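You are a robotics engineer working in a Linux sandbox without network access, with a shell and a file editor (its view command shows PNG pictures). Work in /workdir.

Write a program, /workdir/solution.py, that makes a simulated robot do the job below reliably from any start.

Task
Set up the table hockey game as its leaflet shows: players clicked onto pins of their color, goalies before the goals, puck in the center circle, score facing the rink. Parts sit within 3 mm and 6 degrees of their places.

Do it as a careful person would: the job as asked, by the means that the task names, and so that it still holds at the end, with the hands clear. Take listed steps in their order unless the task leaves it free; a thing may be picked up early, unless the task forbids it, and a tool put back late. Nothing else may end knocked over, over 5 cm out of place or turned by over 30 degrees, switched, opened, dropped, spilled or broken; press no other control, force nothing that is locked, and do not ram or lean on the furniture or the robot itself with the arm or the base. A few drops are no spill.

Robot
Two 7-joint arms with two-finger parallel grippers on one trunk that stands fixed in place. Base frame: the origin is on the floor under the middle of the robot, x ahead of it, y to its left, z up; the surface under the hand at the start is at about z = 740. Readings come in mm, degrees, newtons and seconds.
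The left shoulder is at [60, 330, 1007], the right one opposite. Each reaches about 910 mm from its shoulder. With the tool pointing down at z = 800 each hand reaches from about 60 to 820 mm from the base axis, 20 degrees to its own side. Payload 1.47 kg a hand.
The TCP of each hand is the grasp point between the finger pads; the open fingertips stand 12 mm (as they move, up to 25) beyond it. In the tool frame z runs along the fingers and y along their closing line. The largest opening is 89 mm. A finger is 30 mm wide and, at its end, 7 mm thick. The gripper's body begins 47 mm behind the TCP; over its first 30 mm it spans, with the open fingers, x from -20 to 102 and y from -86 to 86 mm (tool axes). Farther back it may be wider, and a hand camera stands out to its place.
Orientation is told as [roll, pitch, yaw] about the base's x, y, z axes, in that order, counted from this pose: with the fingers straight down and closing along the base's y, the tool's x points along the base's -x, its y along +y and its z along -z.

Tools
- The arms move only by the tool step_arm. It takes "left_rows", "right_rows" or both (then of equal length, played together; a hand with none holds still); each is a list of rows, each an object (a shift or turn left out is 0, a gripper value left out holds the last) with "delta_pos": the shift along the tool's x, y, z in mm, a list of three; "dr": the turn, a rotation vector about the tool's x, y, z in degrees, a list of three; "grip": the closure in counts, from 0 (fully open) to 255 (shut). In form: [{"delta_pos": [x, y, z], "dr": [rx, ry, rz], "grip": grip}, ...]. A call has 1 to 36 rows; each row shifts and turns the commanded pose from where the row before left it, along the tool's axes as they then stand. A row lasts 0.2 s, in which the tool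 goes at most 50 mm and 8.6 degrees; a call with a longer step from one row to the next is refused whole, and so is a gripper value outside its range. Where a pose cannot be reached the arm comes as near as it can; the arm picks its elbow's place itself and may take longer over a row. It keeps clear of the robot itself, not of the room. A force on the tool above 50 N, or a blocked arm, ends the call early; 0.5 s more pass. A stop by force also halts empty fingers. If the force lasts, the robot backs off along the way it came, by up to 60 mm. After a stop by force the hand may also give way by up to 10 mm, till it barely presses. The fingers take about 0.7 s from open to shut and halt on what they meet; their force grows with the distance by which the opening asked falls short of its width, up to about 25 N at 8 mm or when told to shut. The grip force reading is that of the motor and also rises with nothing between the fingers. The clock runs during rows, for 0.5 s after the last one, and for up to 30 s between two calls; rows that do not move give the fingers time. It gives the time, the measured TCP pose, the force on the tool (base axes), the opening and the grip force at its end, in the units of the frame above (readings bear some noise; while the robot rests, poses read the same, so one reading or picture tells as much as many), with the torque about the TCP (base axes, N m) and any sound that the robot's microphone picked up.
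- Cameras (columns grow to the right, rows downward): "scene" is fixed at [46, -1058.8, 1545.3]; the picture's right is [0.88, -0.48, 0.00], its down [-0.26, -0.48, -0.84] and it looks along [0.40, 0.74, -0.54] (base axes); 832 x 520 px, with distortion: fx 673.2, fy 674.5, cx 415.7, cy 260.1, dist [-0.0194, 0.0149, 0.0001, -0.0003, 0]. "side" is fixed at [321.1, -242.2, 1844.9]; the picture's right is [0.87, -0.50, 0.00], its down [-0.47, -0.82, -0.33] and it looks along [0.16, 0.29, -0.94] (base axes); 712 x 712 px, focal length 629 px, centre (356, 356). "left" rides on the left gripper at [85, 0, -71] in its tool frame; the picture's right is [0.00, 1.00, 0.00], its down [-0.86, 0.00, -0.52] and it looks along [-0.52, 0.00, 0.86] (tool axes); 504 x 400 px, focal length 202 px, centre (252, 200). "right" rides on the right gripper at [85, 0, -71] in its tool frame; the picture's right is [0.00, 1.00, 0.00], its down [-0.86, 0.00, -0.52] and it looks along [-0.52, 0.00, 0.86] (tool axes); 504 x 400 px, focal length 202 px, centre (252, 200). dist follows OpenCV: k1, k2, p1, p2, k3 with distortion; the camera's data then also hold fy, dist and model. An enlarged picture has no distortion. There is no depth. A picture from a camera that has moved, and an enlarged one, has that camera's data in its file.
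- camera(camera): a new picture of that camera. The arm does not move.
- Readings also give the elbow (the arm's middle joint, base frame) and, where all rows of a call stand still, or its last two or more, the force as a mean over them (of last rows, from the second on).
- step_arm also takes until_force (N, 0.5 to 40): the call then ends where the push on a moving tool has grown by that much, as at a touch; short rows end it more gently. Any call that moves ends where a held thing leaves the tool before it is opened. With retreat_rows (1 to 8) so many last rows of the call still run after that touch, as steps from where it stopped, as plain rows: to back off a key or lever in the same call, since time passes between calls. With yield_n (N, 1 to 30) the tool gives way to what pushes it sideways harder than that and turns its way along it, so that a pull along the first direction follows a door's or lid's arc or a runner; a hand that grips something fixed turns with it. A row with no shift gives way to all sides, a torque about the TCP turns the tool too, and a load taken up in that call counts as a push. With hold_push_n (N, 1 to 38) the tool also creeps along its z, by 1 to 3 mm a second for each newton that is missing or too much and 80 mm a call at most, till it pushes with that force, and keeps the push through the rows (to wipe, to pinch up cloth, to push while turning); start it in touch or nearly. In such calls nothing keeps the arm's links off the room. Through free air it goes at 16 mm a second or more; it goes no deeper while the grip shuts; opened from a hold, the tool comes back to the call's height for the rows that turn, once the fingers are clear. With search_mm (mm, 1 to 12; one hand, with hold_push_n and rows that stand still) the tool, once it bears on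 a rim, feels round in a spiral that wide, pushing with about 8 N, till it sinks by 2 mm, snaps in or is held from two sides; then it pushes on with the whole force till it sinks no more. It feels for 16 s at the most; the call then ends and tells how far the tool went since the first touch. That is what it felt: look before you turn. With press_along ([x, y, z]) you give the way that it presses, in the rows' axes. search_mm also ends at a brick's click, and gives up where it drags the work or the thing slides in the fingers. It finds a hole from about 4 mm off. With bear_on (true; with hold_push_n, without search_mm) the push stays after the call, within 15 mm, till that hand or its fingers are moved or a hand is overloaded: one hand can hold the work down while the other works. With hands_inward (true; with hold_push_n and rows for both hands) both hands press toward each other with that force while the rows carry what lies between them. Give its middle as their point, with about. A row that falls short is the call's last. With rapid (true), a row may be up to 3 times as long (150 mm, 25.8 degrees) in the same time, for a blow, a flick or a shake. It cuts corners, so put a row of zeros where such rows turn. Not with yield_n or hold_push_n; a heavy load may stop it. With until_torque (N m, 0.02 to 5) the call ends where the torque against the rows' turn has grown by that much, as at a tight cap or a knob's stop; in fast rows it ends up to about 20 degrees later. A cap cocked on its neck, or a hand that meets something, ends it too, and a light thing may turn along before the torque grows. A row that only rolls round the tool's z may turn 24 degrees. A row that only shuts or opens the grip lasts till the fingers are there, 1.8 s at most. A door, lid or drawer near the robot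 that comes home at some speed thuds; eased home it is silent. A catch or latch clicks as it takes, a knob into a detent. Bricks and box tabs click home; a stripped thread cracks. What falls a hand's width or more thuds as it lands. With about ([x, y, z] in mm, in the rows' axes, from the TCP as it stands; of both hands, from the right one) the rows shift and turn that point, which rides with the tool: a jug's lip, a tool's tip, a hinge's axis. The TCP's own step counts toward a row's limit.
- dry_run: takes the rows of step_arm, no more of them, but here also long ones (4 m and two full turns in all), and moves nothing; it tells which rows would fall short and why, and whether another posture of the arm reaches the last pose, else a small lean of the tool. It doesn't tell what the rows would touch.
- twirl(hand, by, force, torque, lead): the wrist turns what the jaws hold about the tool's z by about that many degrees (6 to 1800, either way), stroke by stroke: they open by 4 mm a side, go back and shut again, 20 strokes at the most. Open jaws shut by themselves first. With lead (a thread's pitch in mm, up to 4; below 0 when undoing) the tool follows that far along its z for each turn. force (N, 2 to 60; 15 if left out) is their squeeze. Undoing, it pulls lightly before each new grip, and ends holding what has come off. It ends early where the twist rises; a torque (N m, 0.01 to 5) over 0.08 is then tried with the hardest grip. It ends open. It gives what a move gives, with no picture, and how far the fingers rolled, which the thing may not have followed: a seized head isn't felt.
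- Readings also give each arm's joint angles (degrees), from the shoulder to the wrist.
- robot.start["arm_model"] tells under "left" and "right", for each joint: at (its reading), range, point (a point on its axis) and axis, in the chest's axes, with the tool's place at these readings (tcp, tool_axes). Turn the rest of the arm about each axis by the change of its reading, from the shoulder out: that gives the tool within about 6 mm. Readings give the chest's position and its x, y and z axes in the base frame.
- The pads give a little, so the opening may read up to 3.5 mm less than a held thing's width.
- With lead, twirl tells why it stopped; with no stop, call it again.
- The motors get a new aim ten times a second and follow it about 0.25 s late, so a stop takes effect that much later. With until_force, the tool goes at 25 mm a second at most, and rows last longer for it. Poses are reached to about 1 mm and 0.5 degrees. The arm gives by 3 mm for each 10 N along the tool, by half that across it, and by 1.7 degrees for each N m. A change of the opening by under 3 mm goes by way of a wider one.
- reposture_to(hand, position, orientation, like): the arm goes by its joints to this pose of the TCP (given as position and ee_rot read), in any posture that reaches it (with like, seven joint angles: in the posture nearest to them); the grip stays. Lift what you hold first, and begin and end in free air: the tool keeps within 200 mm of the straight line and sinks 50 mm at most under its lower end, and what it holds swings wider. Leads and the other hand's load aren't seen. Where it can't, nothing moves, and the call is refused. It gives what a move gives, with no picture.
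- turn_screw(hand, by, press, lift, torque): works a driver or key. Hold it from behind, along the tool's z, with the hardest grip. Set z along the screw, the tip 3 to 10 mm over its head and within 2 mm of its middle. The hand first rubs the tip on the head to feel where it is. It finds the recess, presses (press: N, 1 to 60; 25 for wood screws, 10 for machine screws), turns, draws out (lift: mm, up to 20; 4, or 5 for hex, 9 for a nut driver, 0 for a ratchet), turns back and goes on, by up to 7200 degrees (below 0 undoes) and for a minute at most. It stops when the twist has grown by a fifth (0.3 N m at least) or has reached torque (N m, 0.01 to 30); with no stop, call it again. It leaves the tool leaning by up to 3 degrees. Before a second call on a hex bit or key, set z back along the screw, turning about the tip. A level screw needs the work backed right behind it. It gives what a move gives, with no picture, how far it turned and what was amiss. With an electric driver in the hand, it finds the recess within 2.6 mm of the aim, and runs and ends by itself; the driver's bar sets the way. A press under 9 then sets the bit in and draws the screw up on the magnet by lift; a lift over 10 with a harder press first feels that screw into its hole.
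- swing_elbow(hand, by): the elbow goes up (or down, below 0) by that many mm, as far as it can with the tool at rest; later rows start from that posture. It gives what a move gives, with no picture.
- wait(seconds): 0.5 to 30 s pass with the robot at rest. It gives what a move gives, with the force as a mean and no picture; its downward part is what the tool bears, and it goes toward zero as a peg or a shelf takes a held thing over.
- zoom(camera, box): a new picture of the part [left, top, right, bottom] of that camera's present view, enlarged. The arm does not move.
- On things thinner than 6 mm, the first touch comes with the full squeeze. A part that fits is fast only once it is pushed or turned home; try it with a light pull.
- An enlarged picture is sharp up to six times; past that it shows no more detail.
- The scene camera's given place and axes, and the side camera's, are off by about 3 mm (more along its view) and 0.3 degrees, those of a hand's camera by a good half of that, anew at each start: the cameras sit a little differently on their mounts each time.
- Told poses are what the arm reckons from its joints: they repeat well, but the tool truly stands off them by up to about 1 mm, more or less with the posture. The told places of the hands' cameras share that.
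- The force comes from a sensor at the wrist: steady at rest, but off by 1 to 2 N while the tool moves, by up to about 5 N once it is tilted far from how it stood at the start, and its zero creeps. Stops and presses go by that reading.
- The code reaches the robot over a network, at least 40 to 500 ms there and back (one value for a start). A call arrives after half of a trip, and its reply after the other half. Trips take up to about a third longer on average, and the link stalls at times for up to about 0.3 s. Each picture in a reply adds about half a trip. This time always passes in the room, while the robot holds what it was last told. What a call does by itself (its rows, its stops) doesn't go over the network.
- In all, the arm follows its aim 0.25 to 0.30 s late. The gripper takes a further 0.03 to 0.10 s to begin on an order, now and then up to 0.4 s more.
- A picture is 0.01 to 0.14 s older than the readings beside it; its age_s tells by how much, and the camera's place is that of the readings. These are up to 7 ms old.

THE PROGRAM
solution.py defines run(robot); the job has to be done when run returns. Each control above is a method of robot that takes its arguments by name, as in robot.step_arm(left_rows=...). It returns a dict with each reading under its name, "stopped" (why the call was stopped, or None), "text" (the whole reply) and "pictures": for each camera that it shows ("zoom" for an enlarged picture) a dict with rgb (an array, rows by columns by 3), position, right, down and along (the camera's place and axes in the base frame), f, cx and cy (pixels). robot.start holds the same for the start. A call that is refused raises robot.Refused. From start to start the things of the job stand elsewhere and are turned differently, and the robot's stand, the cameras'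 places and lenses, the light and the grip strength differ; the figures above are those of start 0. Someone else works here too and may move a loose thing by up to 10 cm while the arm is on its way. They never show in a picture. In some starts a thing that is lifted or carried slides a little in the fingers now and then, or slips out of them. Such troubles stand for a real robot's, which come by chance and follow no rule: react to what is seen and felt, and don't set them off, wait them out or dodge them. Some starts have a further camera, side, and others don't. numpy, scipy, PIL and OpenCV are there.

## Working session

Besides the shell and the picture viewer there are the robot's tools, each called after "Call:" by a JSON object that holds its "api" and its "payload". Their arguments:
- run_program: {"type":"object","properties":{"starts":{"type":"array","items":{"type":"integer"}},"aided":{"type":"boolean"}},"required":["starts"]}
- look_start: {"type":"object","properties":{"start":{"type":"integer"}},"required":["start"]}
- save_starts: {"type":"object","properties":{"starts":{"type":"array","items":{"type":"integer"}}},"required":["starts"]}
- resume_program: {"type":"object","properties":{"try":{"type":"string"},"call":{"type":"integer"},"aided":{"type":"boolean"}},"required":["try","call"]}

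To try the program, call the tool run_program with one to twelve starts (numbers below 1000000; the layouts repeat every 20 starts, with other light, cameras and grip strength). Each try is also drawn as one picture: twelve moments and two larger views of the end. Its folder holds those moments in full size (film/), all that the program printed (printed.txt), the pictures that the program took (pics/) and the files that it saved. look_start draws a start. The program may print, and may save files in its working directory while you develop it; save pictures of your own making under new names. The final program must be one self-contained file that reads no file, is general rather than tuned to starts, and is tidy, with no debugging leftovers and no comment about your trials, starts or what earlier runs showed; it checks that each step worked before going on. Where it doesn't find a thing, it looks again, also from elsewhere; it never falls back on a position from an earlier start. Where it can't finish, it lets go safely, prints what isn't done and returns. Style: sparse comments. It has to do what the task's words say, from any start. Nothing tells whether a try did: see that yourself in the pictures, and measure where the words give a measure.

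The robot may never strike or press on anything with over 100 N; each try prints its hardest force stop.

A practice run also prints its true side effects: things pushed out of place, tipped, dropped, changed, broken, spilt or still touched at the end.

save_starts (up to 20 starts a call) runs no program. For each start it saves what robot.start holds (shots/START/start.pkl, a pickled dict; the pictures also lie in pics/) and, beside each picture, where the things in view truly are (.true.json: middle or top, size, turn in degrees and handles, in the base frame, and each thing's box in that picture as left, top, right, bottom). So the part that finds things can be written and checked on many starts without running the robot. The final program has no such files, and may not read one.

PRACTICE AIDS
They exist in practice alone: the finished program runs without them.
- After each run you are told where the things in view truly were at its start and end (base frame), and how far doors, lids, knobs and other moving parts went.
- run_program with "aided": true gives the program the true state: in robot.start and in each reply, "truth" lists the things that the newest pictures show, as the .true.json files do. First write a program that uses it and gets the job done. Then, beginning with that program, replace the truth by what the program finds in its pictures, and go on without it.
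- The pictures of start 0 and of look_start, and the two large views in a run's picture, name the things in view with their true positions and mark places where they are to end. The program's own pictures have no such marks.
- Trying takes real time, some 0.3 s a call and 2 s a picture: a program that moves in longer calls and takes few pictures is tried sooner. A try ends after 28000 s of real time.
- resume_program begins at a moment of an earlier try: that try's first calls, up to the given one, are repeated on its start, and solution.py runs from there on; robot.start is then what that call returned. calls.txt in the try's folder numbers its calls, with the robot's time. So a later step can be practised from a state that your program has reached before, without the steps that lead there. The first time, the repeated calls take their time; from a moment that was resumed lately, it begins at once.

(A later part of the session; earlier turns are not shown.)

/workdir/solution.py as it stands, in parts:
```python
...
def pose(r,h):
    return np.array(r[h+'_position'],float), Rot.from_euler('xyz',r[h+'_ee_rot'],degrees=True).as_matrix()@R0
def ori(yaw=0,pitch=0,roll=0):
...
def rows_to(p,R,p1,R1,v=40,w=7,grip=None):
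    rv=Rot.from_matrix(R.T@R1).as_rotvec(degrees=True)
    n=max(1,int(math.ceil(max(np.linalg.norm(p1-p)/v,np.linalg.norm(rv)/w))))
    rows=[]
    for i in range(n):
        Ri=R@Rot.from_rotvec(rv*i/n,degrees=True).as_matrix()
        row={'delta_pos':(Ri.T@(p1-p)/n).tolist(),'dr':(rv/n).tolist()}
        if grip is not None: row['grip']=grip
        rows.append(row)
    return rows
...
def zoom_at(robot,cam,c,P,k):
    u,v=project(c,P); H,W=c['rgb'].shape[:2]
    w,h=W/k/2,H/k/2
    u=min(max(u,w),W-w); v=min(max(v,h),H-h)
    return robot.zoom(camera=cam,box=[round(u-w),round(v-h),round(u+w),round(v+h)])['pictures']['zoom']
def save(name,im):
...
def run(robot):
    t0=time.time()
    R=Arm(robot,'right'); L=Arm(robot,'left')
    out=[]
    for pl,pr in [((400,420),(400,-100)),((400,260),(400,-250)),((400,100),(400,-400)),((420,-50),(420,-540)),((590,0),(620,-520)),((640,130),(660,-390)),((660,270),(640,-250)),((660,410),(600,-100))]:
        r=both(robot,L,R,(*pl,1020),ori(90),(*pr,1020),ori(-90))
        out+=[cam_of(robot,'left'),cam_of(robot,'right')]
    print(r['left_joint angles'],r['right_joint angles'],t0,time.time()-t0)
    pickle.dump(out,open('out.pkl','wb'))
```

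View /workdir/my/t.png

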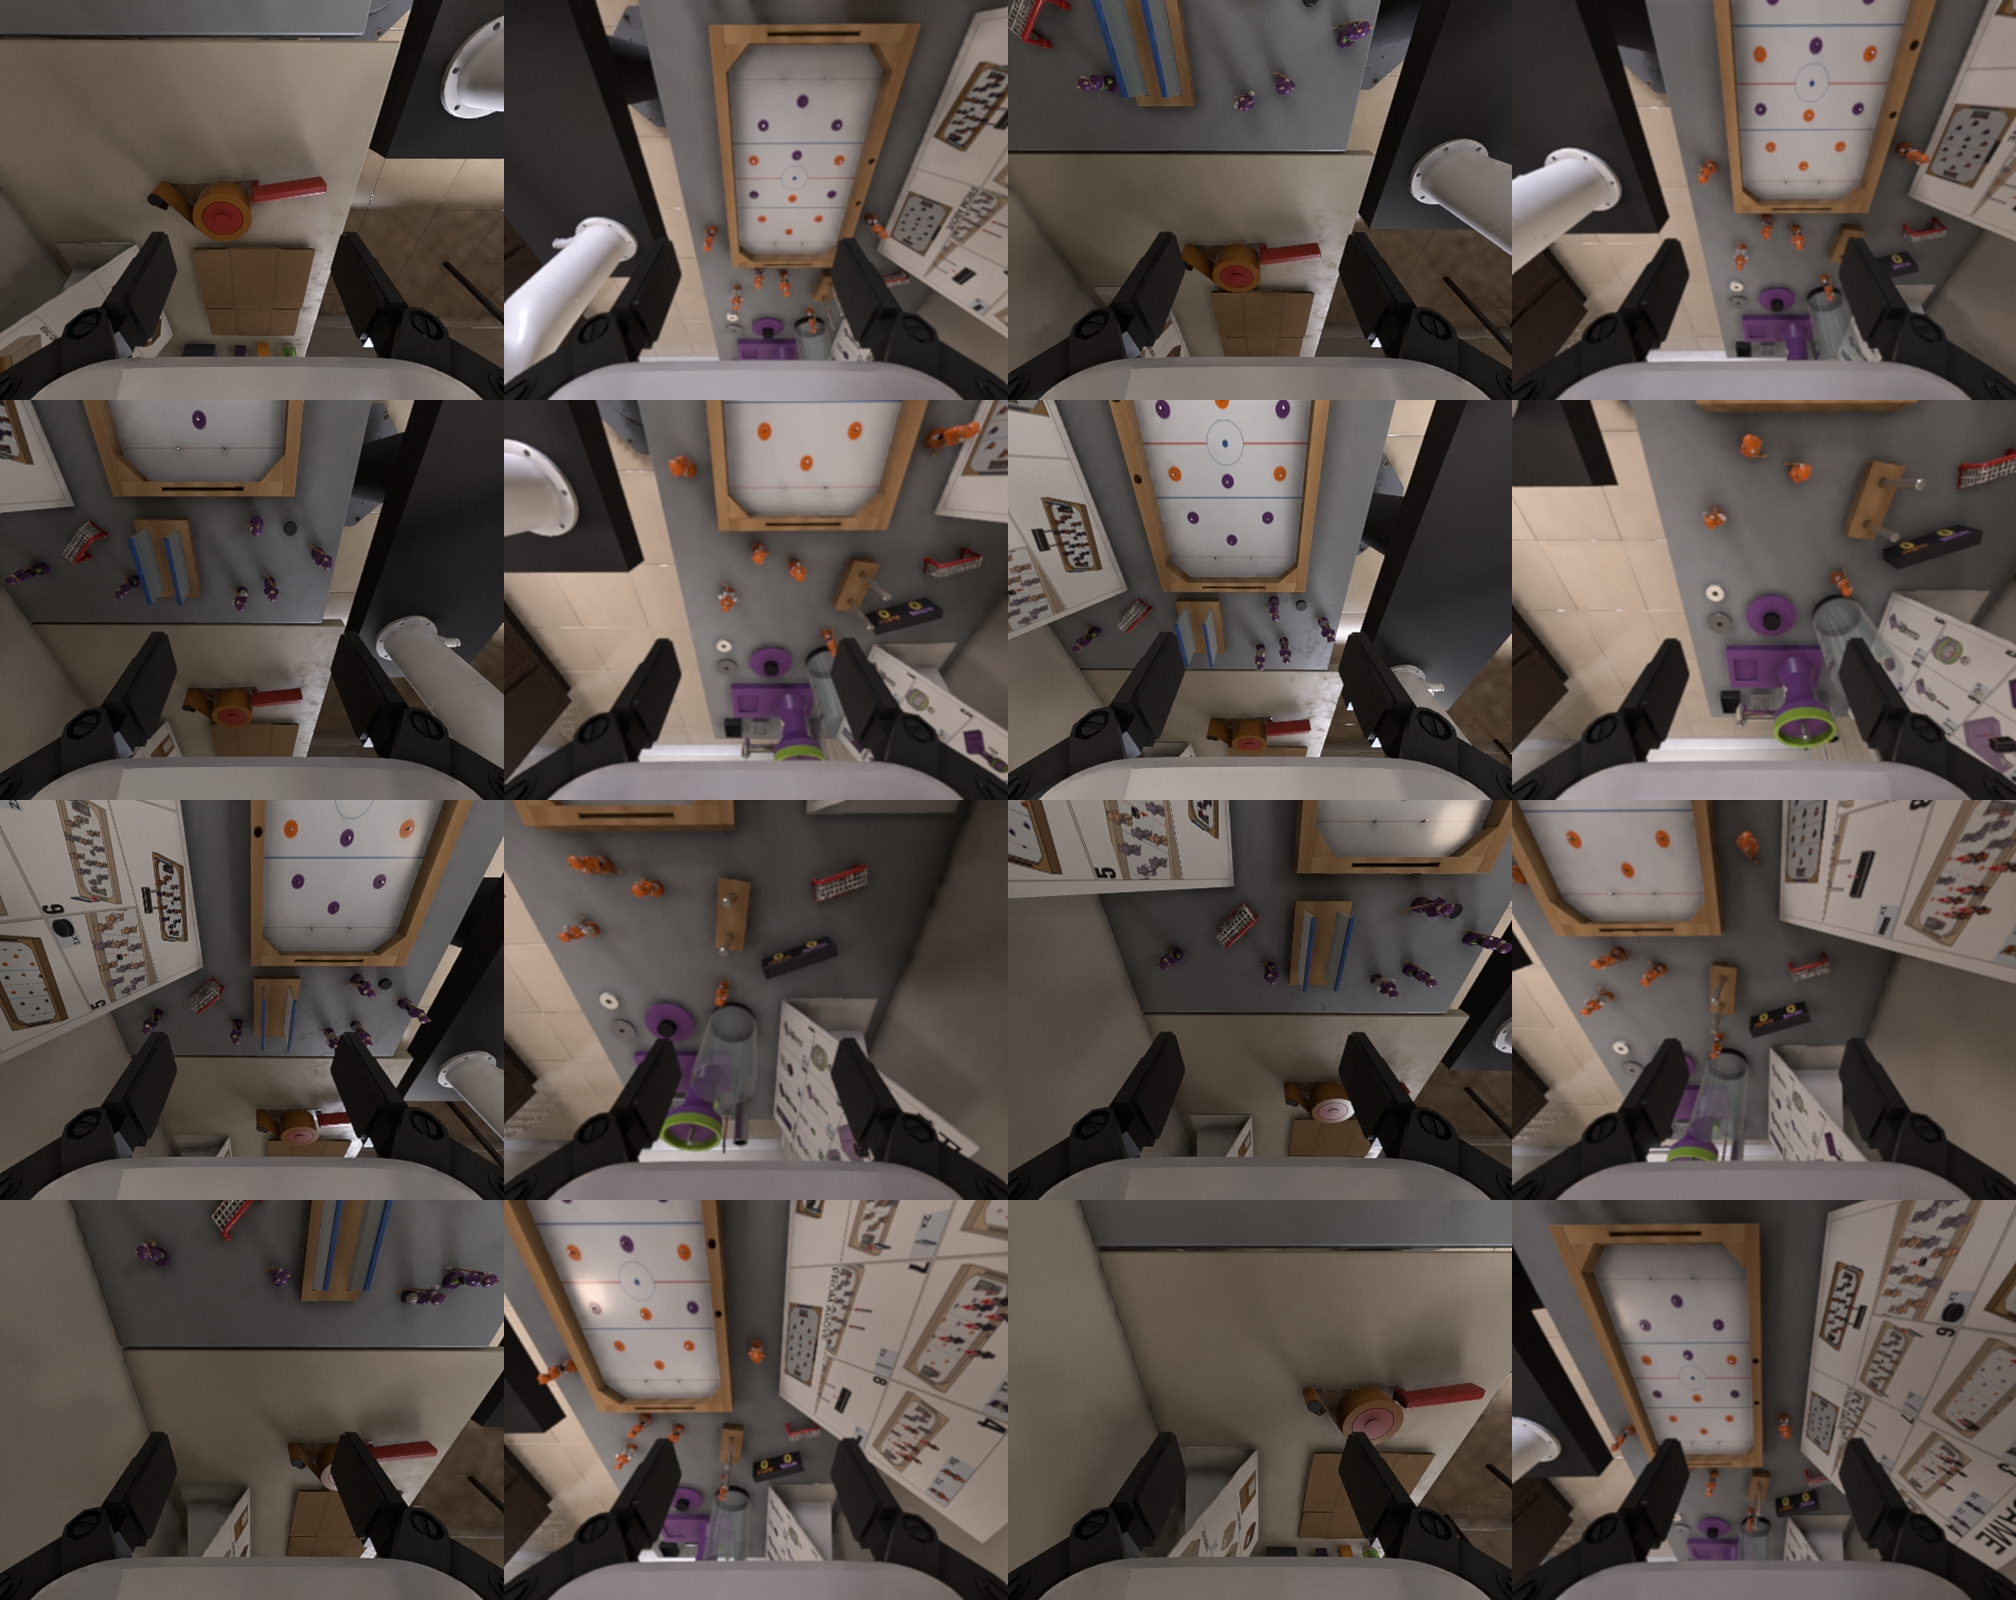

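```bash
cd /workdir && cat > my/base.py <<'E'
import numpy as np, cv2, math, pickle, time
from scipy.spatial.transform import Rotation as Rot
R0=np.diag([-1.,1.,-1.])
UP=np.array([0,0,1.])
def unit(v): return v/np.linalg.norm(v)
def rotv(v): return Rot.from_rotvec(v,degrees=True).as_matrix()
def wrap(a): return (a+180)%360-180
def pose(r,h):
    return np.array(r[h+'_position'],float), Rot.from_euler('xyz',r[h+'_ee_rot'],degrees=True).as_matrix()@R0
def ori(yaw=0,pitch=0,roll=0):
    return Rot.from_euler('xyz',[roll,pitch,yaw],degrees=True).as_matrix()@R0
def swing_twist(R):
    z=-R[:,2]; ax=np.cross(UP,z); s=np.linalg.norm(ax)
    sw=ax/s*math.degrees(math.atan2(s,z[2])) if s>1e-9 else np.zeros(3)
    T=rotv(-sw)@R@R0
    return sw,math.degrees(math.atan2(T[1,0],T[0,0]))
def posture(h,p,R):
    sg=1 if h=='right' else -1
    S=np.array([60,-330*sg,1007.]); z=R[:,2]
    L1,L2=297.67,351.16
    F=p-S-246.8*z
    n=np.array([F[0],F[1],0]); n=unit(n-z*(n@z))
    for _ in range(12):
        W=F-76*n; r=math.hypot(W[0],W[1]); D=np.linalg.norm(W); az=math.atan2(W[1],W[0])
        b=math.acos(np.clip((D*D-L1*L1-L2*L2)/(2*L1*L2),-1,1))
        j2=math.atan2(r,W[2])-math.atan2(L2*math.sin(b),L1+L2*math.cos(b))-0.1773
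        j4=b+0.3998
        f=np.array([math.sin(j2+j4)*math.cos(az),math.sin(j2+j4)*math.sin(az),math.cos(j2+j4)])
        y=np.array([-math.sin(az),math.cos(az),0])
        m=unit(np.cross(f,z)); 
        if m@y<0: m=-m
        n=unit(n+np.cross(z,m))
    j5=math.atan2(np.cross(y,m)@f,y@m); j6=math.atan2(np.cross(f,z)@m,f@z); j7=math.atan2(np.cross(n,R[:,0])@z,n@R[:,0])
    return np.degrees([sg*az,j2,0,j4,sg*j5,j6,sg*j7]),D
class Arm:
    def __init__(s,robot,h):
        s.robot=robot;s.h=h;s.p,s.R=pose(robot.start,h); s.last=robot.start; s.sg=1 if h=='right' else -1
    def rows(s,p,R,v=48,w=8.4,grip=None):
        s0,t0=swing_twist(s.R); s1,t1=swing_twist(R)
        q,_=posture(s.h,p,R); j=s.last[s.h+'_joint angles']
        az=lambda P: math.degrees(math.atan2(P[1]+330*s.sg,P[0]-60))
        want=az(p)-az(s.p)-s.sg*(q[6]-j[6])
        dt=want+wrap(t1-t0-want)
        n=max(1,int(math.ceil(max(np.linalg.norm(p-s.p)/v,(abs(dt)+np.linalg.norm(s1-s0))/w))))
        rows=[];Ra=s.R
        for i in range(1,n+1):
            Rb=rotv(s0+(s1-s0)*i/n)@rotv(UP*(t0+dt*i/n))@R0
            row={'delta_pos':(Ra.T@(p-s.p)/n).tolist(),'dr':Rot.from_matrix(Ra.T@Rb).as_rotvec(degrees=True).tolist()}
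            if grip is not None: row['grip']=grip
            rows.append(row);Ra=Rb
        return rows
    def took(s,r,p,R):
        s.p,s.R=p,R; s.last=r
        pm,Rm=pose(r,s.h)
        if r['stopped'] or np.linalg.norm(pm-p)>4:
            print('SHORT',s.h,p.round(1),pm,r['stopped']); s.p,s.R=pm,Rm
    def go(s,p,R=None,grip=None,v=48,**kw):
        p=np.array(p,float); R=s.R if R is None else R
        rows=s.rows(p,R,grip=grip,v=v)
        for i in range(0,len(rows),36):
            r=s.robot.step_arm(**{s.h+'_rows':rows[i:i+36]},**kw)
        s.took(r,p,R)
        return r
    def grip(s,g):
        s.last=r=s.robot.step_arm(**{s.h+'_rows':[{'grip':g}]})
        return r[s.h+'_grip_width']
    def repost(s,p,yaw,pitch=0):
        p=np.array(p,float);R=ori(yaw,pitch);q,_=posture(s.h,p,R)
        r=s.robot.reposture_to(hand=s.h,position=p.tolist(),orientation=[0,pitch,wrap(yaw)],like=q.tolist())
        print('repost',q.round(1),r[s.h+'_joint angles'],r['t'],r[s.h+'_position'])
        s.took(r,p,R)
def counts(w): return int(np.clip(np.interp(w,[0,8,18.9,36.7,54.1,72.1,88.7],[253,230,200,150,100,50,0]),0,255))
def project(c,P):
    d=np.asarray(P,float)-c['position']
    z=d@c['along']
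    return np.stack([c['cx']+c['f']*(d@c['right'])/z,c['cy']+c['f']*(d@c['down'])/z],-1)
def zoom_at(robot,cam,c,P,k):
    u,v=project(c,P); H,W=c['rgb'].shape[:2]
    w,h=W/k/2,H/k/2
    u=min(max(u,w),W-w); v=min(max(v,h),H-h)
    return robot.zoom(camera=cam,box=[round(u-w),round(v-h),round(u+w),round(v+h)])['pictures']['zoom']
def save(name,im):
    cv2.imwrite(name,np.ascontiguousarray(im[...,::-1]))
CAMP=np.array([85,0,-71.]); CAMA=np.array([-0.5163,0,0.8564])
def view_pose(P,yaw,pitch,dist,off=0):
    R=ori(yaw,pitch)
    a=np.radians(31.08-off)
    d=np.array([-np.sin(a),0,np.cos(a)])
    return np.array(P,float)-R@(CAMP+d*dist),R
def cam_of(robot,h):
    return robot.camera(camera=h)['pictures'][h]
def look(A,P,k):
    p,R=pose(A.last,A.h)
    c=dict(position=p+R@CAMP,right=R[:,1],along=R@CAMA,down=R@np.array([-0.8564,0,-0.5163]),f=201.5,cx=252,cy=200,rgb=np.zeros((400,504)))
    z=zoom_at(A.robot,A.h,c,P,k); z['tool']=(p,R); z['w']=A.last[A.h+'_grip_width']
    return z
def mosaic(name,ims,n=3):
    ims=[cv2.resize(i,(504,400)) for i in ims]
    while len(ims)%n: ims.append(ims[0]*0)
    save(name,np.vstack([np.hstack(ims[j:j+n]) for j in range(0,len(ims),n)]))
def truth(r,name,near):
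    T=[t for t in r.get('truth',[]) if name in t['name']]
    return min(T,key=lambda t:np.linalg.norm(np.array(t['centre'][:2])-near[:2])) if T else None
E
python3 - <<'E'
exec(open('/workdir/my/base.py').read())
print(posture('right',np.array([736.7, -47.3, 948.4]),ori(0,-8.5)),[23.4, 63.6, 2.1, 24.0, -5.4, 84.7, -155.8])
print(posture('right',np.array([418.4, -137.3, 817.9]),ori(124.9,-15)),[17.8, 5.2, 4.6, 138.2, 21.7, 41.9, 60.6])
print(posture('left',np.array([660,410,1020.]),ori(90)),[-8.8, 26.9, 1.8, 72.2, -0.7, 80.9, -97.0])
print(posture('left',np.array([241,349,790.]),ori(180)))
E
cat my/base.py > solution.py; cat >> solution.py <<'E'
def run(robot):
    R=Arm(robot,'right'); L=Arm(robot,'left')
    out={}; ims=[]
    def shot(name,A,P,k):
        z=look(A,P,k); z['other']=pose((L if A is R else R).last,(L if A is R else R).h); out[name]=z; ims.append(z['rgb'][::-1,::-1])
    R.repost([450,-200,1000],-90)
    L.repost([450,200,1000],180)
    R.go([450,-120,1000],ori(-270,-40))
    for w in (88.7,40):
        L.grip(counts(w)); shot('gy%d'%w,R,[450,200,1080],2)
    L.go([450,200,1000],ori(90)); 
    for w in (88.7,60,40,20):
        L.grip(counts(w)); shot('gx%d'%w,R,[450,200,1050],2.5)
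    mosaic('g.png',ims); ims.clear()
    L.grip(counts(55))
    # skater at 521,434 yaw -60
    c=np.array([521,434.]); yaw=-60
    for rel,z in ((90,800),(90,790),(90,780),(120,790),(150,790),(180,790),(180,805),(210,790),(240,790),(90,815)):
        r=robot.camera(camera='side'); t=truth(r,'purple toy skater',c); yaw=t['yaw']
        c=np.array(t['centre'][:2])+rotv(UP*yaw)[:2,:2]@[0,4.5]
        y=(yaw+rel)%360
        if y<45 or y>335: y+=180
        L.go([*c,880],ori(y)); L.go([*c,z],v=25)
        w=L.grip(255)
        shot('h%d_%d'%(rel,z),L,[*c,772],2.5)
        r=robot.camera(camera='left'); t2=truth(r,'purple toy skater',c)
        print(rel,z,y,'w',w,L.last['left_finger_force'],L.last['left_contact_force'],t['centre'],t['yaw'],'->',t2['centre'],t2['yaw'],t2['tilt'])
        L.grip(counts(55)); L.go([*c,880])
    mosaic('h.png',ims,4); ims.clear()
    pickle.dump(out,open('out.pkl','wb'))
E
```

```text
(array([  23.78550562,   62.78905785,    0.        ,   25.45825833,
         -3.43663127,   83.97617058, -156.08608832]), np.float64(648.6702743532974)) [23.4, 63.6, 2.1, 24.0, -5.4, 84.7, -155.8]
(array([ 22.45102496,   5.25859825,   0.        , 137.96715996,
        22.08245849,  42.24255093,  60.40933514]), np.float64(351.239220284738)) [17.8, 5.2, 4.6, 138.2, 21.7, 41.9, 60.6]
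(array([ -7.59464337,  26.76606907,   0.        ,  72.41736719,
        -0.        ,  80.81656373, -97.59464337]), np.float64(589.6311937316723)) [-8.8, 26.9, 1.8, 72.2, -0.7, 80.9, -97.0]
(array([-5.99252745e+00, -4.60141950e+01,  0.00000000e+00,  1.85788407e+02,
       -6.07092699e-16,  4.02257882e+01, -5.99252745e+00]), np.float64(110.10392898276694))
```

Call:
{"api": "run_program", "payload": {"starts": [0], "aided": true}}

```text
start 0: the program ran to its end; ended at 103 s after 97 calls; force stops 0; side effects: none; picture: runs/009_start0/film.png
truly, at the start (base frame, mm): toy goal middle [736.0, 111.0, 759.0], turned 0.0 degrees; end screen middle [759.0, 397.0, 778.0], turned -91.0 degrees; scoreboard post middle [716.0, -378.0, 795.0], turned -105.0 degrees; toy goal middle [790.0, -249.0, 759.0], turned -77.0 degrees; end screen middle [709.0, 398.0, 778.0], turned -91.0 degrees; scoreboard post middle [730.0, -324.0, 795.0], turned -105.0 degrees; toy scoreboard middle [557.0, -328.0, 763.0], turned 1.0 degrees; toy puck middle [506.0, 320.0, 745.0], turned 175.0 degrees; purple toy goalie middle [444.0, 345.0, 772.0], turned 48.0 degrees; purple toy skater middle [388.0, 254.0, 772.0], turned -99.0 degrees; purple toy skater middle [462.0, 413.0, 772.0], turned 41.0 degrees; purple toy skater middle [521.0, 434.0, 772.0], turned -60.0 degrees; purple toy skater middle [382.0, 203.0, 772.0], turned -98.0 degrees; purple toy skater middle [657.0, 347.0, 772.0], turned -170.0 degrees; orange toy goalie middle [731.0, -60.0, 772.0], turned -65.0 degrees; orange toy skater middle [391.0, -98.0, 772.0], turned -116.0 degrees
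truly, at the end (base frame, mm): toy goal middle [736.0, 111.0, 759.0], turned 0.0 degrees; end screen middle [759.0, 397.0, 778.0], turned -91.0 degrees; scoreboard post middle [716.0, -378.0, 795.0], turned -105.0 degrees; toy goal middle [790.0, -249.0, 759.0], turned -77.0 degrees; end screen middle [709.0, 398.0, 778.0], turned -91.0 degrees; scoreboard post middle [730.0, -324.0, 795.0], turned -105.0 degrees; toy scoreboard middle [557.0, -328.0, 763.0], turned 1.0 degrees; toy puck middle [506.0, 320.0, 745.0], turned 175.0 degrees; purple toy goalie middle [444.0, 345.0, 772.0], turned 48.0 degrees; purple toy skater middle [388.0, 254.0, 772.0], turned -99.0 degrees; purple toy skater middle [462.0, 413.0, 772.0], turned 41.0 degrees; purple toy skater middle [548.0, 420.0, 772.0], turned -88.0 degrees; purple toy skater middle [382.0, 203.0, 772.0], turned -98.0 degrees; purple toy skater middle [657.0, 347.0, 772.0], turned -170.0 degrees; orange toy goalie middle [731.0, -60.0, 772.0], turned -65.0 degrees; orange toy skater middle [391.0, -98.0, 772.0], turned -116.0 degrees
repost [ 18.4 -12.3   0.  124.5   0.   67.8 -71.6] [17.6, -12.6, 0.7, 124.8, 0.2, 67.5, -71.6] 2.3 [450.1, -200.4, 1000.3]
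repost [ 18.4 -12.3   0.  124.5   0.   67.8  18.4] [19.0, -12.4, -0.6, 124.5, 0.0, 67.8, 18.6] 6.2 [450.0, 200.0, 1000.3]
90 800 210.0 w 24.0 25.0 [-0.2, 0.5, 0.3] [521.0, 434.0, 772.0] -60.0 -> [522.0, 431.0, 773.0] -60.0 0
90 790 210.0 w 23.6 24.5 [-0.4, 0.0, 0.2] [522.0, 432.0, 772.0] -60.0 -> [524.0, 429.0, 772.0] -60.0 1
90 780 210.0 w 23.6 24.9 [-0.2, -0.1, 0.4] [524.0, 430.0, 772.0] -60.0 -> [525.0, 427.0, 773.0] -60.0 0
120 790 60.0 w 28.1 24.3 [-0.5, 0.5, 0.1] [525.0, 427.0, 772.0] -60.0 -> [528.0, 425.0, 773.0] -60.0 2
150 790 90.0 w 18.4 25.1 [-0.8, 0.2, 1.2] [527.0, 426.0, 772.0] -60.0 -> [530.0, 427.0, 773.0] -91.0 7
180 790 90.0 w 18.9 24.9 [-0.4, 0.1, 1.1] [534.0, 425.0, 772.0] -90.0 -> [538.0, 425.0, 773.0] -90.0 4
180 805 90.0 w 16.8 24.7 [-1.5, 0.4, 2.3] [541.0, 425.0, 772.0] -90.0 -> [544.0, 425.0, 773.0] -91.0 5
210 790 119.0 w 22.8 24.7 [0.1, 0.0, 0.2] [548.0, 425.0, 772.0] -91.0 -> [548.0, 425.0, 772.0] -88.0 0
240 790 152.0 w 27.5 24.8 [0.0, 0.2, 0.4] [549.0, 425.0, 772.0] -88.0 -> [548.0, 423.0, 772.0] -88.0 0
90 815 182.0 w 14.5 25.3 [0.1, 0.1, 0.4] [548.0, 423.0, 772.0] -88.0 -> [548.0, 419.0, 772.0] -88.0 1
```

View /workdir/runs/009_start0/g.png

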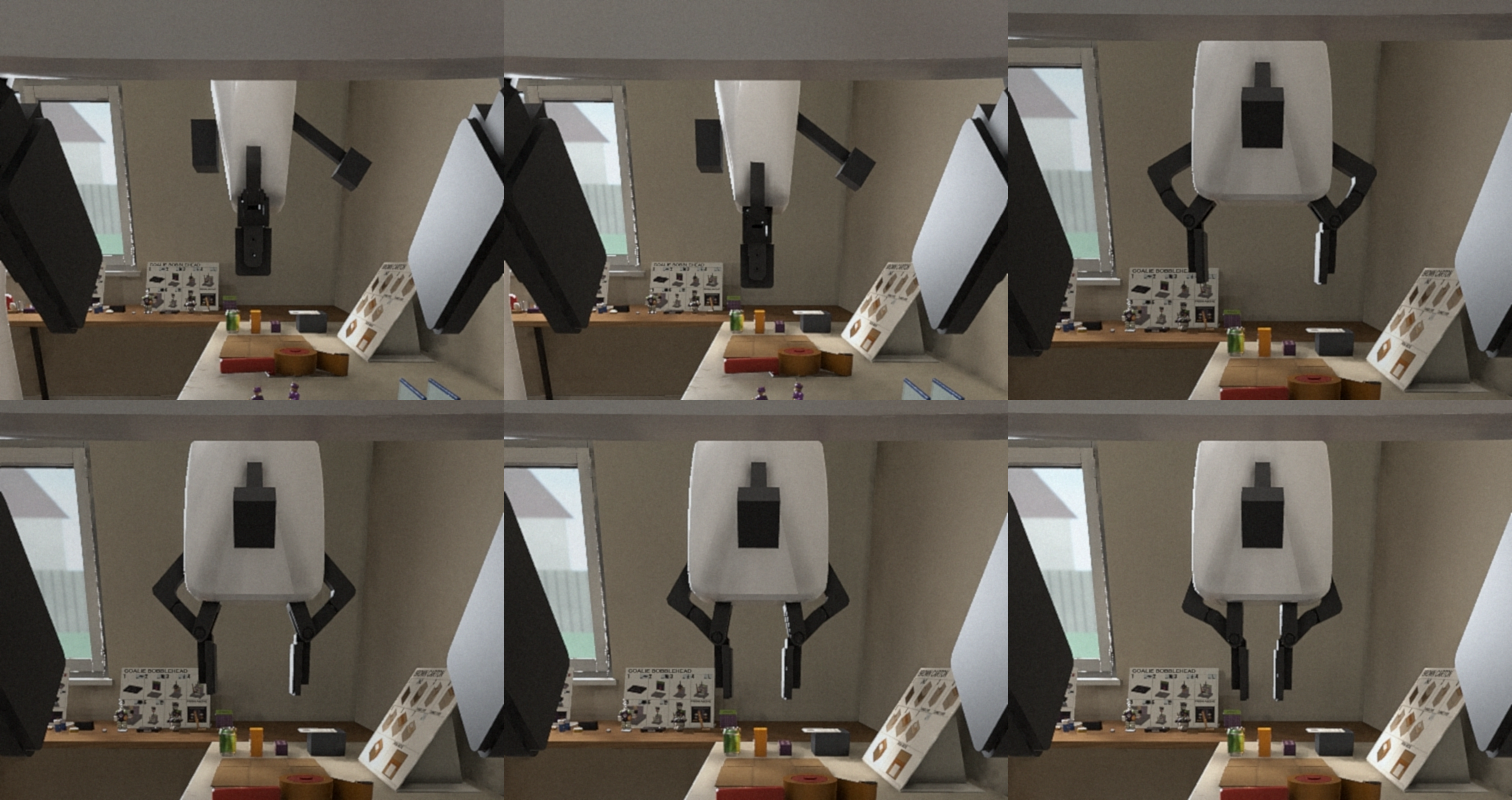

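View /workdir/runs/009_start0/h.png

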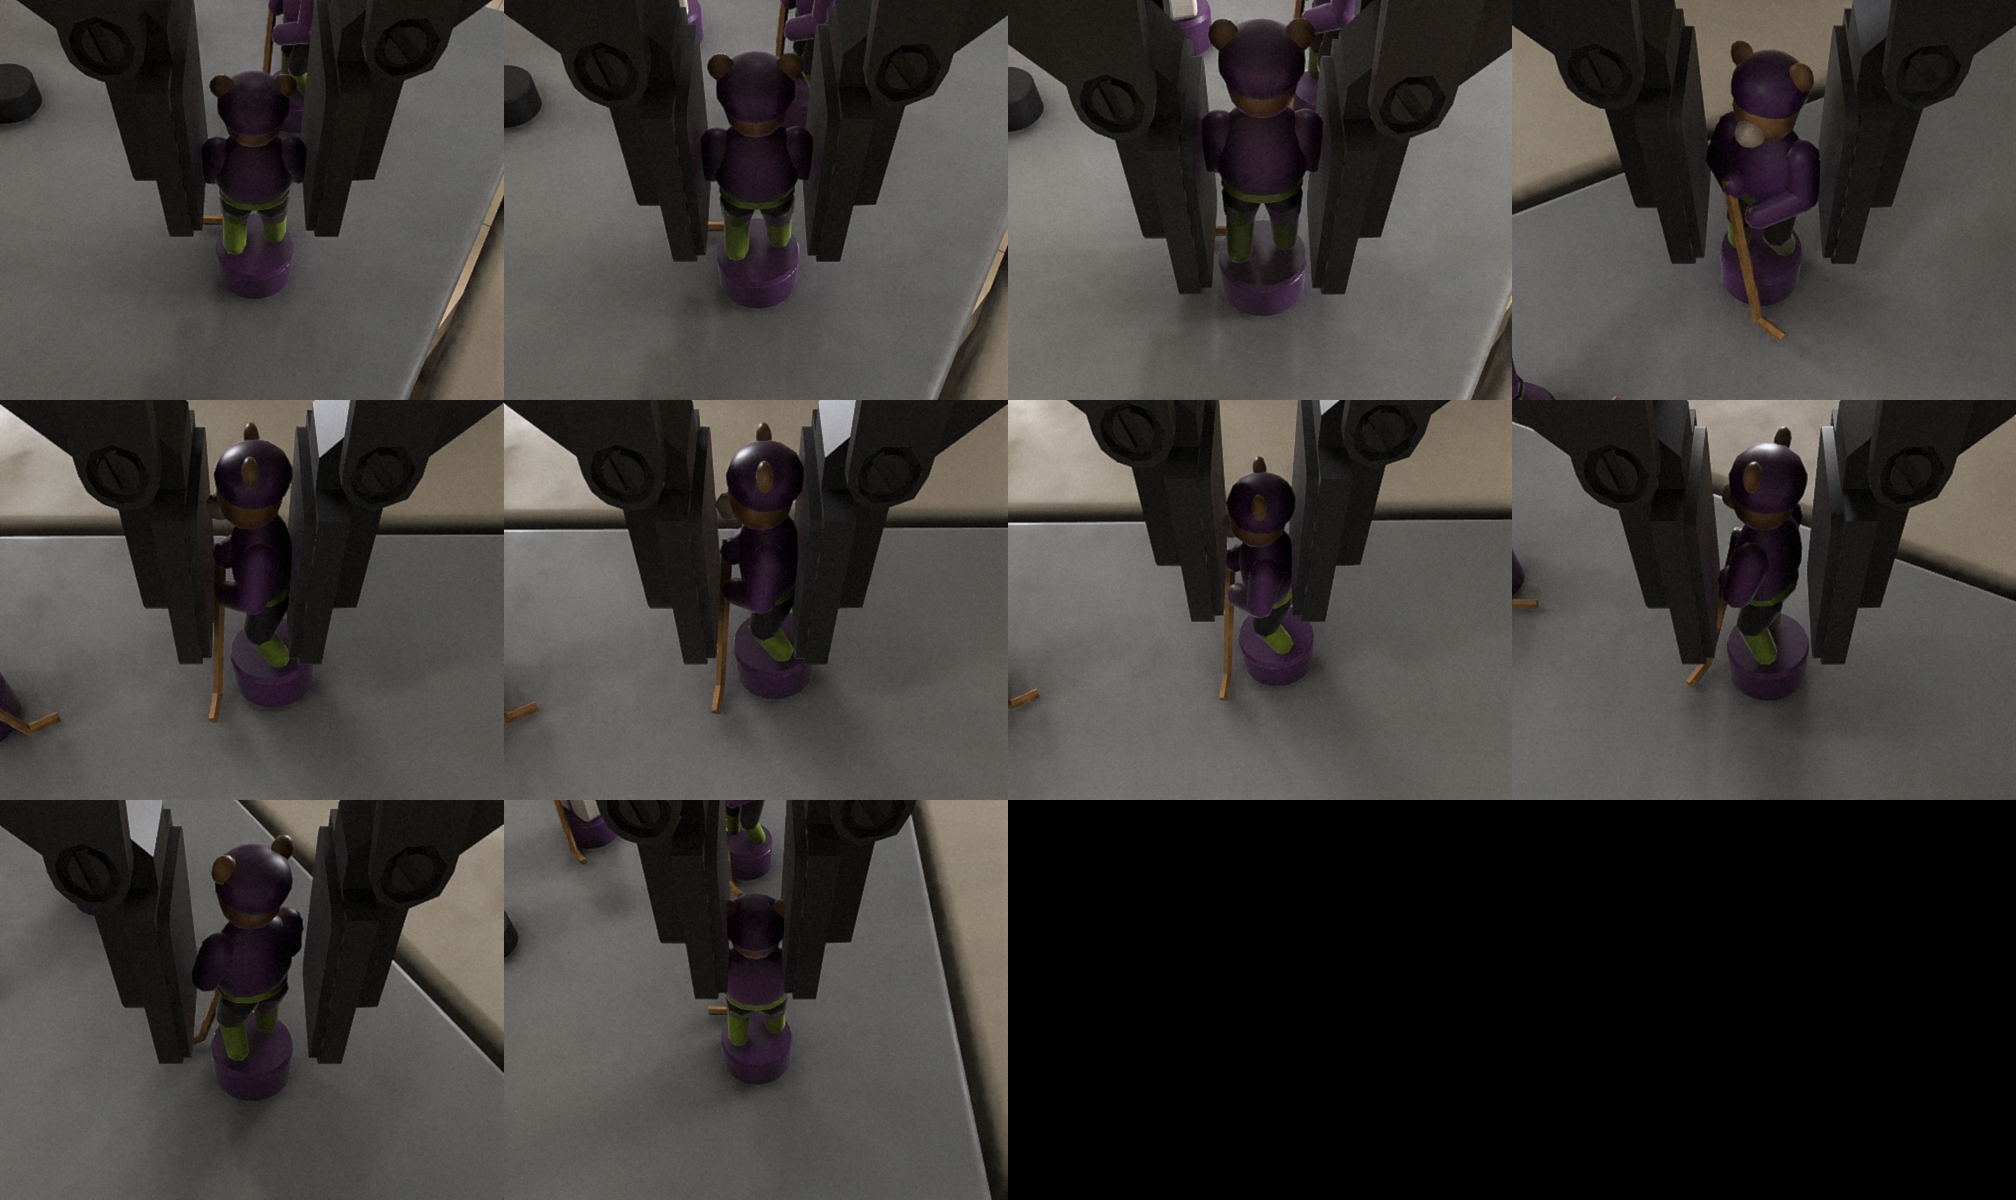

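```bash
ls /workdir /workdir/my /workdir/runs
```

```text
/workdir:
my
pics
runs
shots
solution.py
start0

/workdir/my:
base.py
kin.py
sheet.py
sheet0.png
sheet12.png
sheet16.png
sheet4.png
sheet8.png
t.png
tri.py

/workdir/runs:
002_start1
003_start0
004_start0
005_start0
006_start0
007_start0
008_start0
008_start13
008_start2
008_start3
008_start4
008_start5
009_start0
```

```bash
cd /workdir && python3 - <<'E'
import json,glob
seen={}
for f in glob.glob(f'shots/1/pics/*.true.json'):
    for t in json.load(open(f))['things']: seen[(t['name'],tuple(t['centre']))]=t
for k in sorted(seen): print(k,seen[k]['yaw'])
E
cat my/base.py > solution.py; cat >> solution.py <<'E'
def run(robot):
    R=Arm(robot,'right'); L=Arm(robot,'left')
    T=robot.start
    out={}; ims=[]
    def shot(name,A,P,k):
        z=look(A,P,k); z['other']=pose((L if A is R else R).last,(L if A is R else R).h); out[name]=z; ims.append(z['rgb'][::-1,::-1])
    R.repost([450,-250,1000],-90)
    L.repost([400,350,1000],180)
    C=np.array([480,-130,745.])
    for i,(dx,dy,yaw,pitch) in enumerate([(0,0,-90,10),(0,0,-180,10),(0,0,-270,10)]):
        R.go(*view_pose(C,yaw,pitch,340,15)); shot('rink%d'%i,R,C,1.3)
    for i,(dx,dy,yaw,pitch) in enumerate([(0,-160,-270,0),(0,-160,-180,0),(0,-160,-90,0),(110,0,-90,0),(110,0,-180,0),(110,0,-20,0),(0,0,-90,0),(0,130,-90,0),(-110,0,-90,0)]):
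        P=C+[dx,dy,10]
        R.go(*view_pose(P,yaw,pitch,200,12)); shot('det%d'%i,R,P,2.5)
    mosaic('r.png',ims,4); ims.clear()
    R.go([450,-200,1000],ori(-270,-35))
    def show(A,B,name,c,yaw,z,w0,reach):
        A.go([*c,930],ori(yaw),grip=counts(w0)); A.go([*c,z],v=25); w=A.grip(255); print(name,'w',w)
        shot(name+'hand',A,[*c,z-20],2.5)
        A.go([*c,930],v=30)
        s=A.sg
        A.go([450,-120*s,980],ori(-90*s,65))
        p,Rm=pose(A.last,A.h); P=p+Rm[:,2]*reach
        B.go(*view_pose(P,90*s*3+180,-38,200,-15))
        shot(name+'under',B,P,4 if name!='board' else 2.2)
        A.go([450,-120*s,980],ori(-90*s,40))
        p,Rm=pose(A.last,A.h); P=p+Rm[:,2]*reach
        shot(name+'under2',B,P,4 if name!='board' else 2.2)
        B.go([450,250*s,1000],ori(270*s,-35))
        A.go([*c,930],ori(yaw)); A.go([*c,z+0.5],v=20); A.grip(counts(w0)); A.go([*c,930])
    t=truth(T,'purple toy skater',np.array([440,274.])); yaw=t['yaw']
    c=np.array(t['centre'][:2])+rotv(UP*yaw)[:2,:2]@[-3.3,4.5]
    y=(yaw+90)%360
    if y<45 or y>335: y+=180
    show(L,R,'sk',c,y,795,50,55)
    t=truth(T,'toy goal',np.array([454,161.])); y=t['yaw']%180+ (180 if t['yaw']%180<30 else 0)
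    P=np.array(t['centre'])
    for i,yy in enumerate((30,90,150,210,270,310)):
        L.go(*view_pose(P,yy,-8,240,0)); shot('goal%d'%i,L,P,6)
    show(L,R,'goal',P[:2],y,770,88.7,25)
    L.go([450,250,1000],ori(270,-35))
    t=truth(T,'toy scoreboard',np.array([558,-437.]))
    show(R,L,'board',np.array(t['centre'][:2]),t['yaw']%180-180-(180 if t['yaw']%180>140 else 0),787,50,45)
    mosaic('h.png',ims,4); ims.clear()
    pickle.dump(out,open('out.pkl','wb'))
E
```

```text
('end screen', (558.0, 237.0, 778.0)) -85.0
('end screen', (608.0, 241.0, 778.0)) -85.0
('orange toy goalie', (364.0, -406.0, 772.0)) -94.0
('orange toy skater', (455.0, -388.0, 772.0)) 70.0
('purple toy goalie', (298.0, 31.0, 772.0)) 154.0
('purple toy skater', (324.0, 133.0, 772.0)) -151.0
('purple toy skater', (340.0, 264.0, 772.0)) 26.0
('purple toy skater', (389.0, 216.0, 772.0)) -89.0
('purple toy skater', (440.0, 274.0, 772.0)) -108.0
('purple toy skater', (690.0, 186.0, 772.0)) -177.0
('scoreboard post', (646.0, -468.0, 795.0)) -123.0
('scoreboard post', (677.0, -422.0, 795.0)) -123.0
('toy goal', (320.0, -517.0, 759.0)) -119.0
('toy goal', (454.0, 161.0, 759.0)) -97.0
('toy puck', (491.0, 256.0, 745.0)) 79.0
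('toy scoreboard', (558.0, -437.0, 763.0)) -76.0
```

Call:
{"api": "run_program", "payload": {"starts": [1], "aided": true}}

```text
start 1: the program ran to its end; ended at 150 s after 85 calls; force stops 4, the hardest at 64 N; side effects: none; picture: runs/010_start1/film.png
truly, at the start (base frame, mm): toy goal middle [454.0, 161.0, 759.0], turned -97.0 degrees; end screen middle [608.0, 241.0, 778.0], turned -85.0 degrees; scoreboard post middle [646.0, -468.0, 795.0], turned -123.0 degrees; toy goal middle [320.0, -517.0, 759.0], turned -119.0 degrees; end screen middle [558.0, 237.0, 778.0], turned -85.0 degrees; scoreboard post middle [677.0, -422.0, 795.0], turned -123.0 degrees; toy scoreboard middle [558.0, -437.0, 763.0], turned -76.0 degrees; toy puck middle [491.0, 256.0, 745.0], turned 79.0 degrees; purple toy goalie middle [298.0, 31.0, 772.0], turned 154.0 degrees; purple toy skater middle [440.0, 274.0, 772.0], turned -108.0 degrees; purple toy skater middle [690.0, 186.0, 772.0], turned -177.0 degrees; purple toy skater middle [389.0, 216.0, 772.0], turned -89.0 degrees; purple toy skater middle [340.0, 264.0, 772.0], turned 26.0 degrees; purple toy skater middle [324.0, 133.0, 772.0], turned -151.0 degrees; orange toy goalie middle [364.0, -406.0, 772.0], turned -94.0 degrees; orange toy skater middle [455.0, -388.0, 772.0], turned 70.0 degrees
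truly, at the end (base frame, mm): toy goal middle [453.0, 145.0, 759.0], turned -81.0 degrees; end screen middle [608.0, 241.0, 778.0], turned -85.0 degrees; scoreboard post middle [646.0, -468.0, 795.0], turned -123.0 degrees; toy goal middle [320.0, -517.0, 759.0], turned -119.0 degrees; end screen middle [558.0, 237.0, 778.0], turned -85.0 degrees; scoreboard post middle [677.0, -422.0, 795.0], turned -123.0 degrees; toy scoreboard middle [558.0, -437.0, 763.0], turned -76.0 degrees; toy puck middle [491.0, 256.0, 745.0], turned 79.0 degrees; purple toy goalie middle [298.0, 31.0, 772.0], turned 154.0 degrees; purple toy skater middle [439.0, 282.0, 772.0], turned -110.0 degrees; purple toy skater middle [690.0, 186.0, 772.0], turned -177.0 degrees; purple toy skater middle [389.0, 216.0, 772.0], turned -89.0 degrees; purple toy skater middle [340.0, 264.0, 772.0], turned 26.0 degrees; purple toy skater middle [324.0, 133.0, 772.0], turned -151.0 degrees; orange toy goalie middle [364.0, -406.0, 772.0], turned -94.0 degrees; orange toy skater middle [455.0, -388.0, 772.0], turned 70.0 degrees
repost [ 11.6 -14.9   0.  126.9   0.   67.9 -78.4] [12.3, -14.9, -0.5, 127.0, -0.4, 67.9, -78.0] 2.3 [450.0, -249.8, 999.8]
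repost [ -3.4 -26.5   0.  136.7  -0.   69.7  -3.4] [-2.7, -26.5, -0.8, 136.7, -0.1, 69.7, -3.2] 5.9 [399.7, 350.7, 1000.0]
sk w 23.9
SHORT right [450.7 158.1 974. ] [469.5  87.5 984.8] stopped in row 28 (right hand): the force on the tool passed its limit at 57 N (the readings are from after the stop) (hand on the other arm); the commanded pose is now the measured one
SHORT left [450. 120. 980.] [466.8 168.2 993.1] None
SHORT right [ 450. -250. 1000.] [ 445.2 -251.7 1006. ] None
SHORT left [445.3 275.7 930. ] [437.8 263.9 929.9] None
goal w 65.1
SHORT right [449.3 184.9 986.7] [ 479.6  105.8 1005. ] stopped in row 27 (right hand): the force on the tool passed its limit at 50 N (the readings are from after the stop) (hand on the other arm); the commanded pose is now the measured one
SHORT left [450. 120. 980.] [469.7 175.1 987.1] None
SHORT right [ 450. -250. 1000.] [477.9 100.6 993.7] stopped in row 2 (right hand): the force on the tool passed its limit at 64 N (the readings are from after the stop) (hand on the other arm); the commanded pose is now the measured one
SHORT left [454. 161. 930.] [461.4 196.9 956.8] stopped in row 4 (right hand): the force on the tool passed its limit at 64 N (the readings are from after the stop) (hand on the other arm); the commanded pose is now the measured one
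SHORT left [454.  161.  770.5] [450.7 159.4 768.5] None
SHORT left [454. 161. 930.] [437.2 168.8 895.5] None
SHORT left [ 450.  250. 1000.] [ 458.6  245.8 1032.4] None
SHORT right [ 558. -437.  930.] [475.2 101.1 971.6] None
SHORT right [ 558. -437.  787.] [476.1 100.7 971.4] None
board w 0.0
SHORT right [ 558. -437.  930.] [477.7  99.  971.6] None
SHORT right [ 450. -120.  980.] [477.9  98.6 971.6] None
SHORT left [473.9  -2.3 945.6] [ 462.3  198.3 1011.6] None
SHORT right [ 450. -120.  980.] [477.5  97.8 961.9] None
SHORT left [ 450.  250. 1000.] [ 451.4  241.6 1002.9] None
SHORT right [ 558. -437.  930.] [480.4  96.3 973.1] None
SHORT right [ 558.  -437.   787.5] [480.9  94.2 973. ] None
SHORT right [ 558. -437.  930.] [482.6  92.7 973. ] None
```

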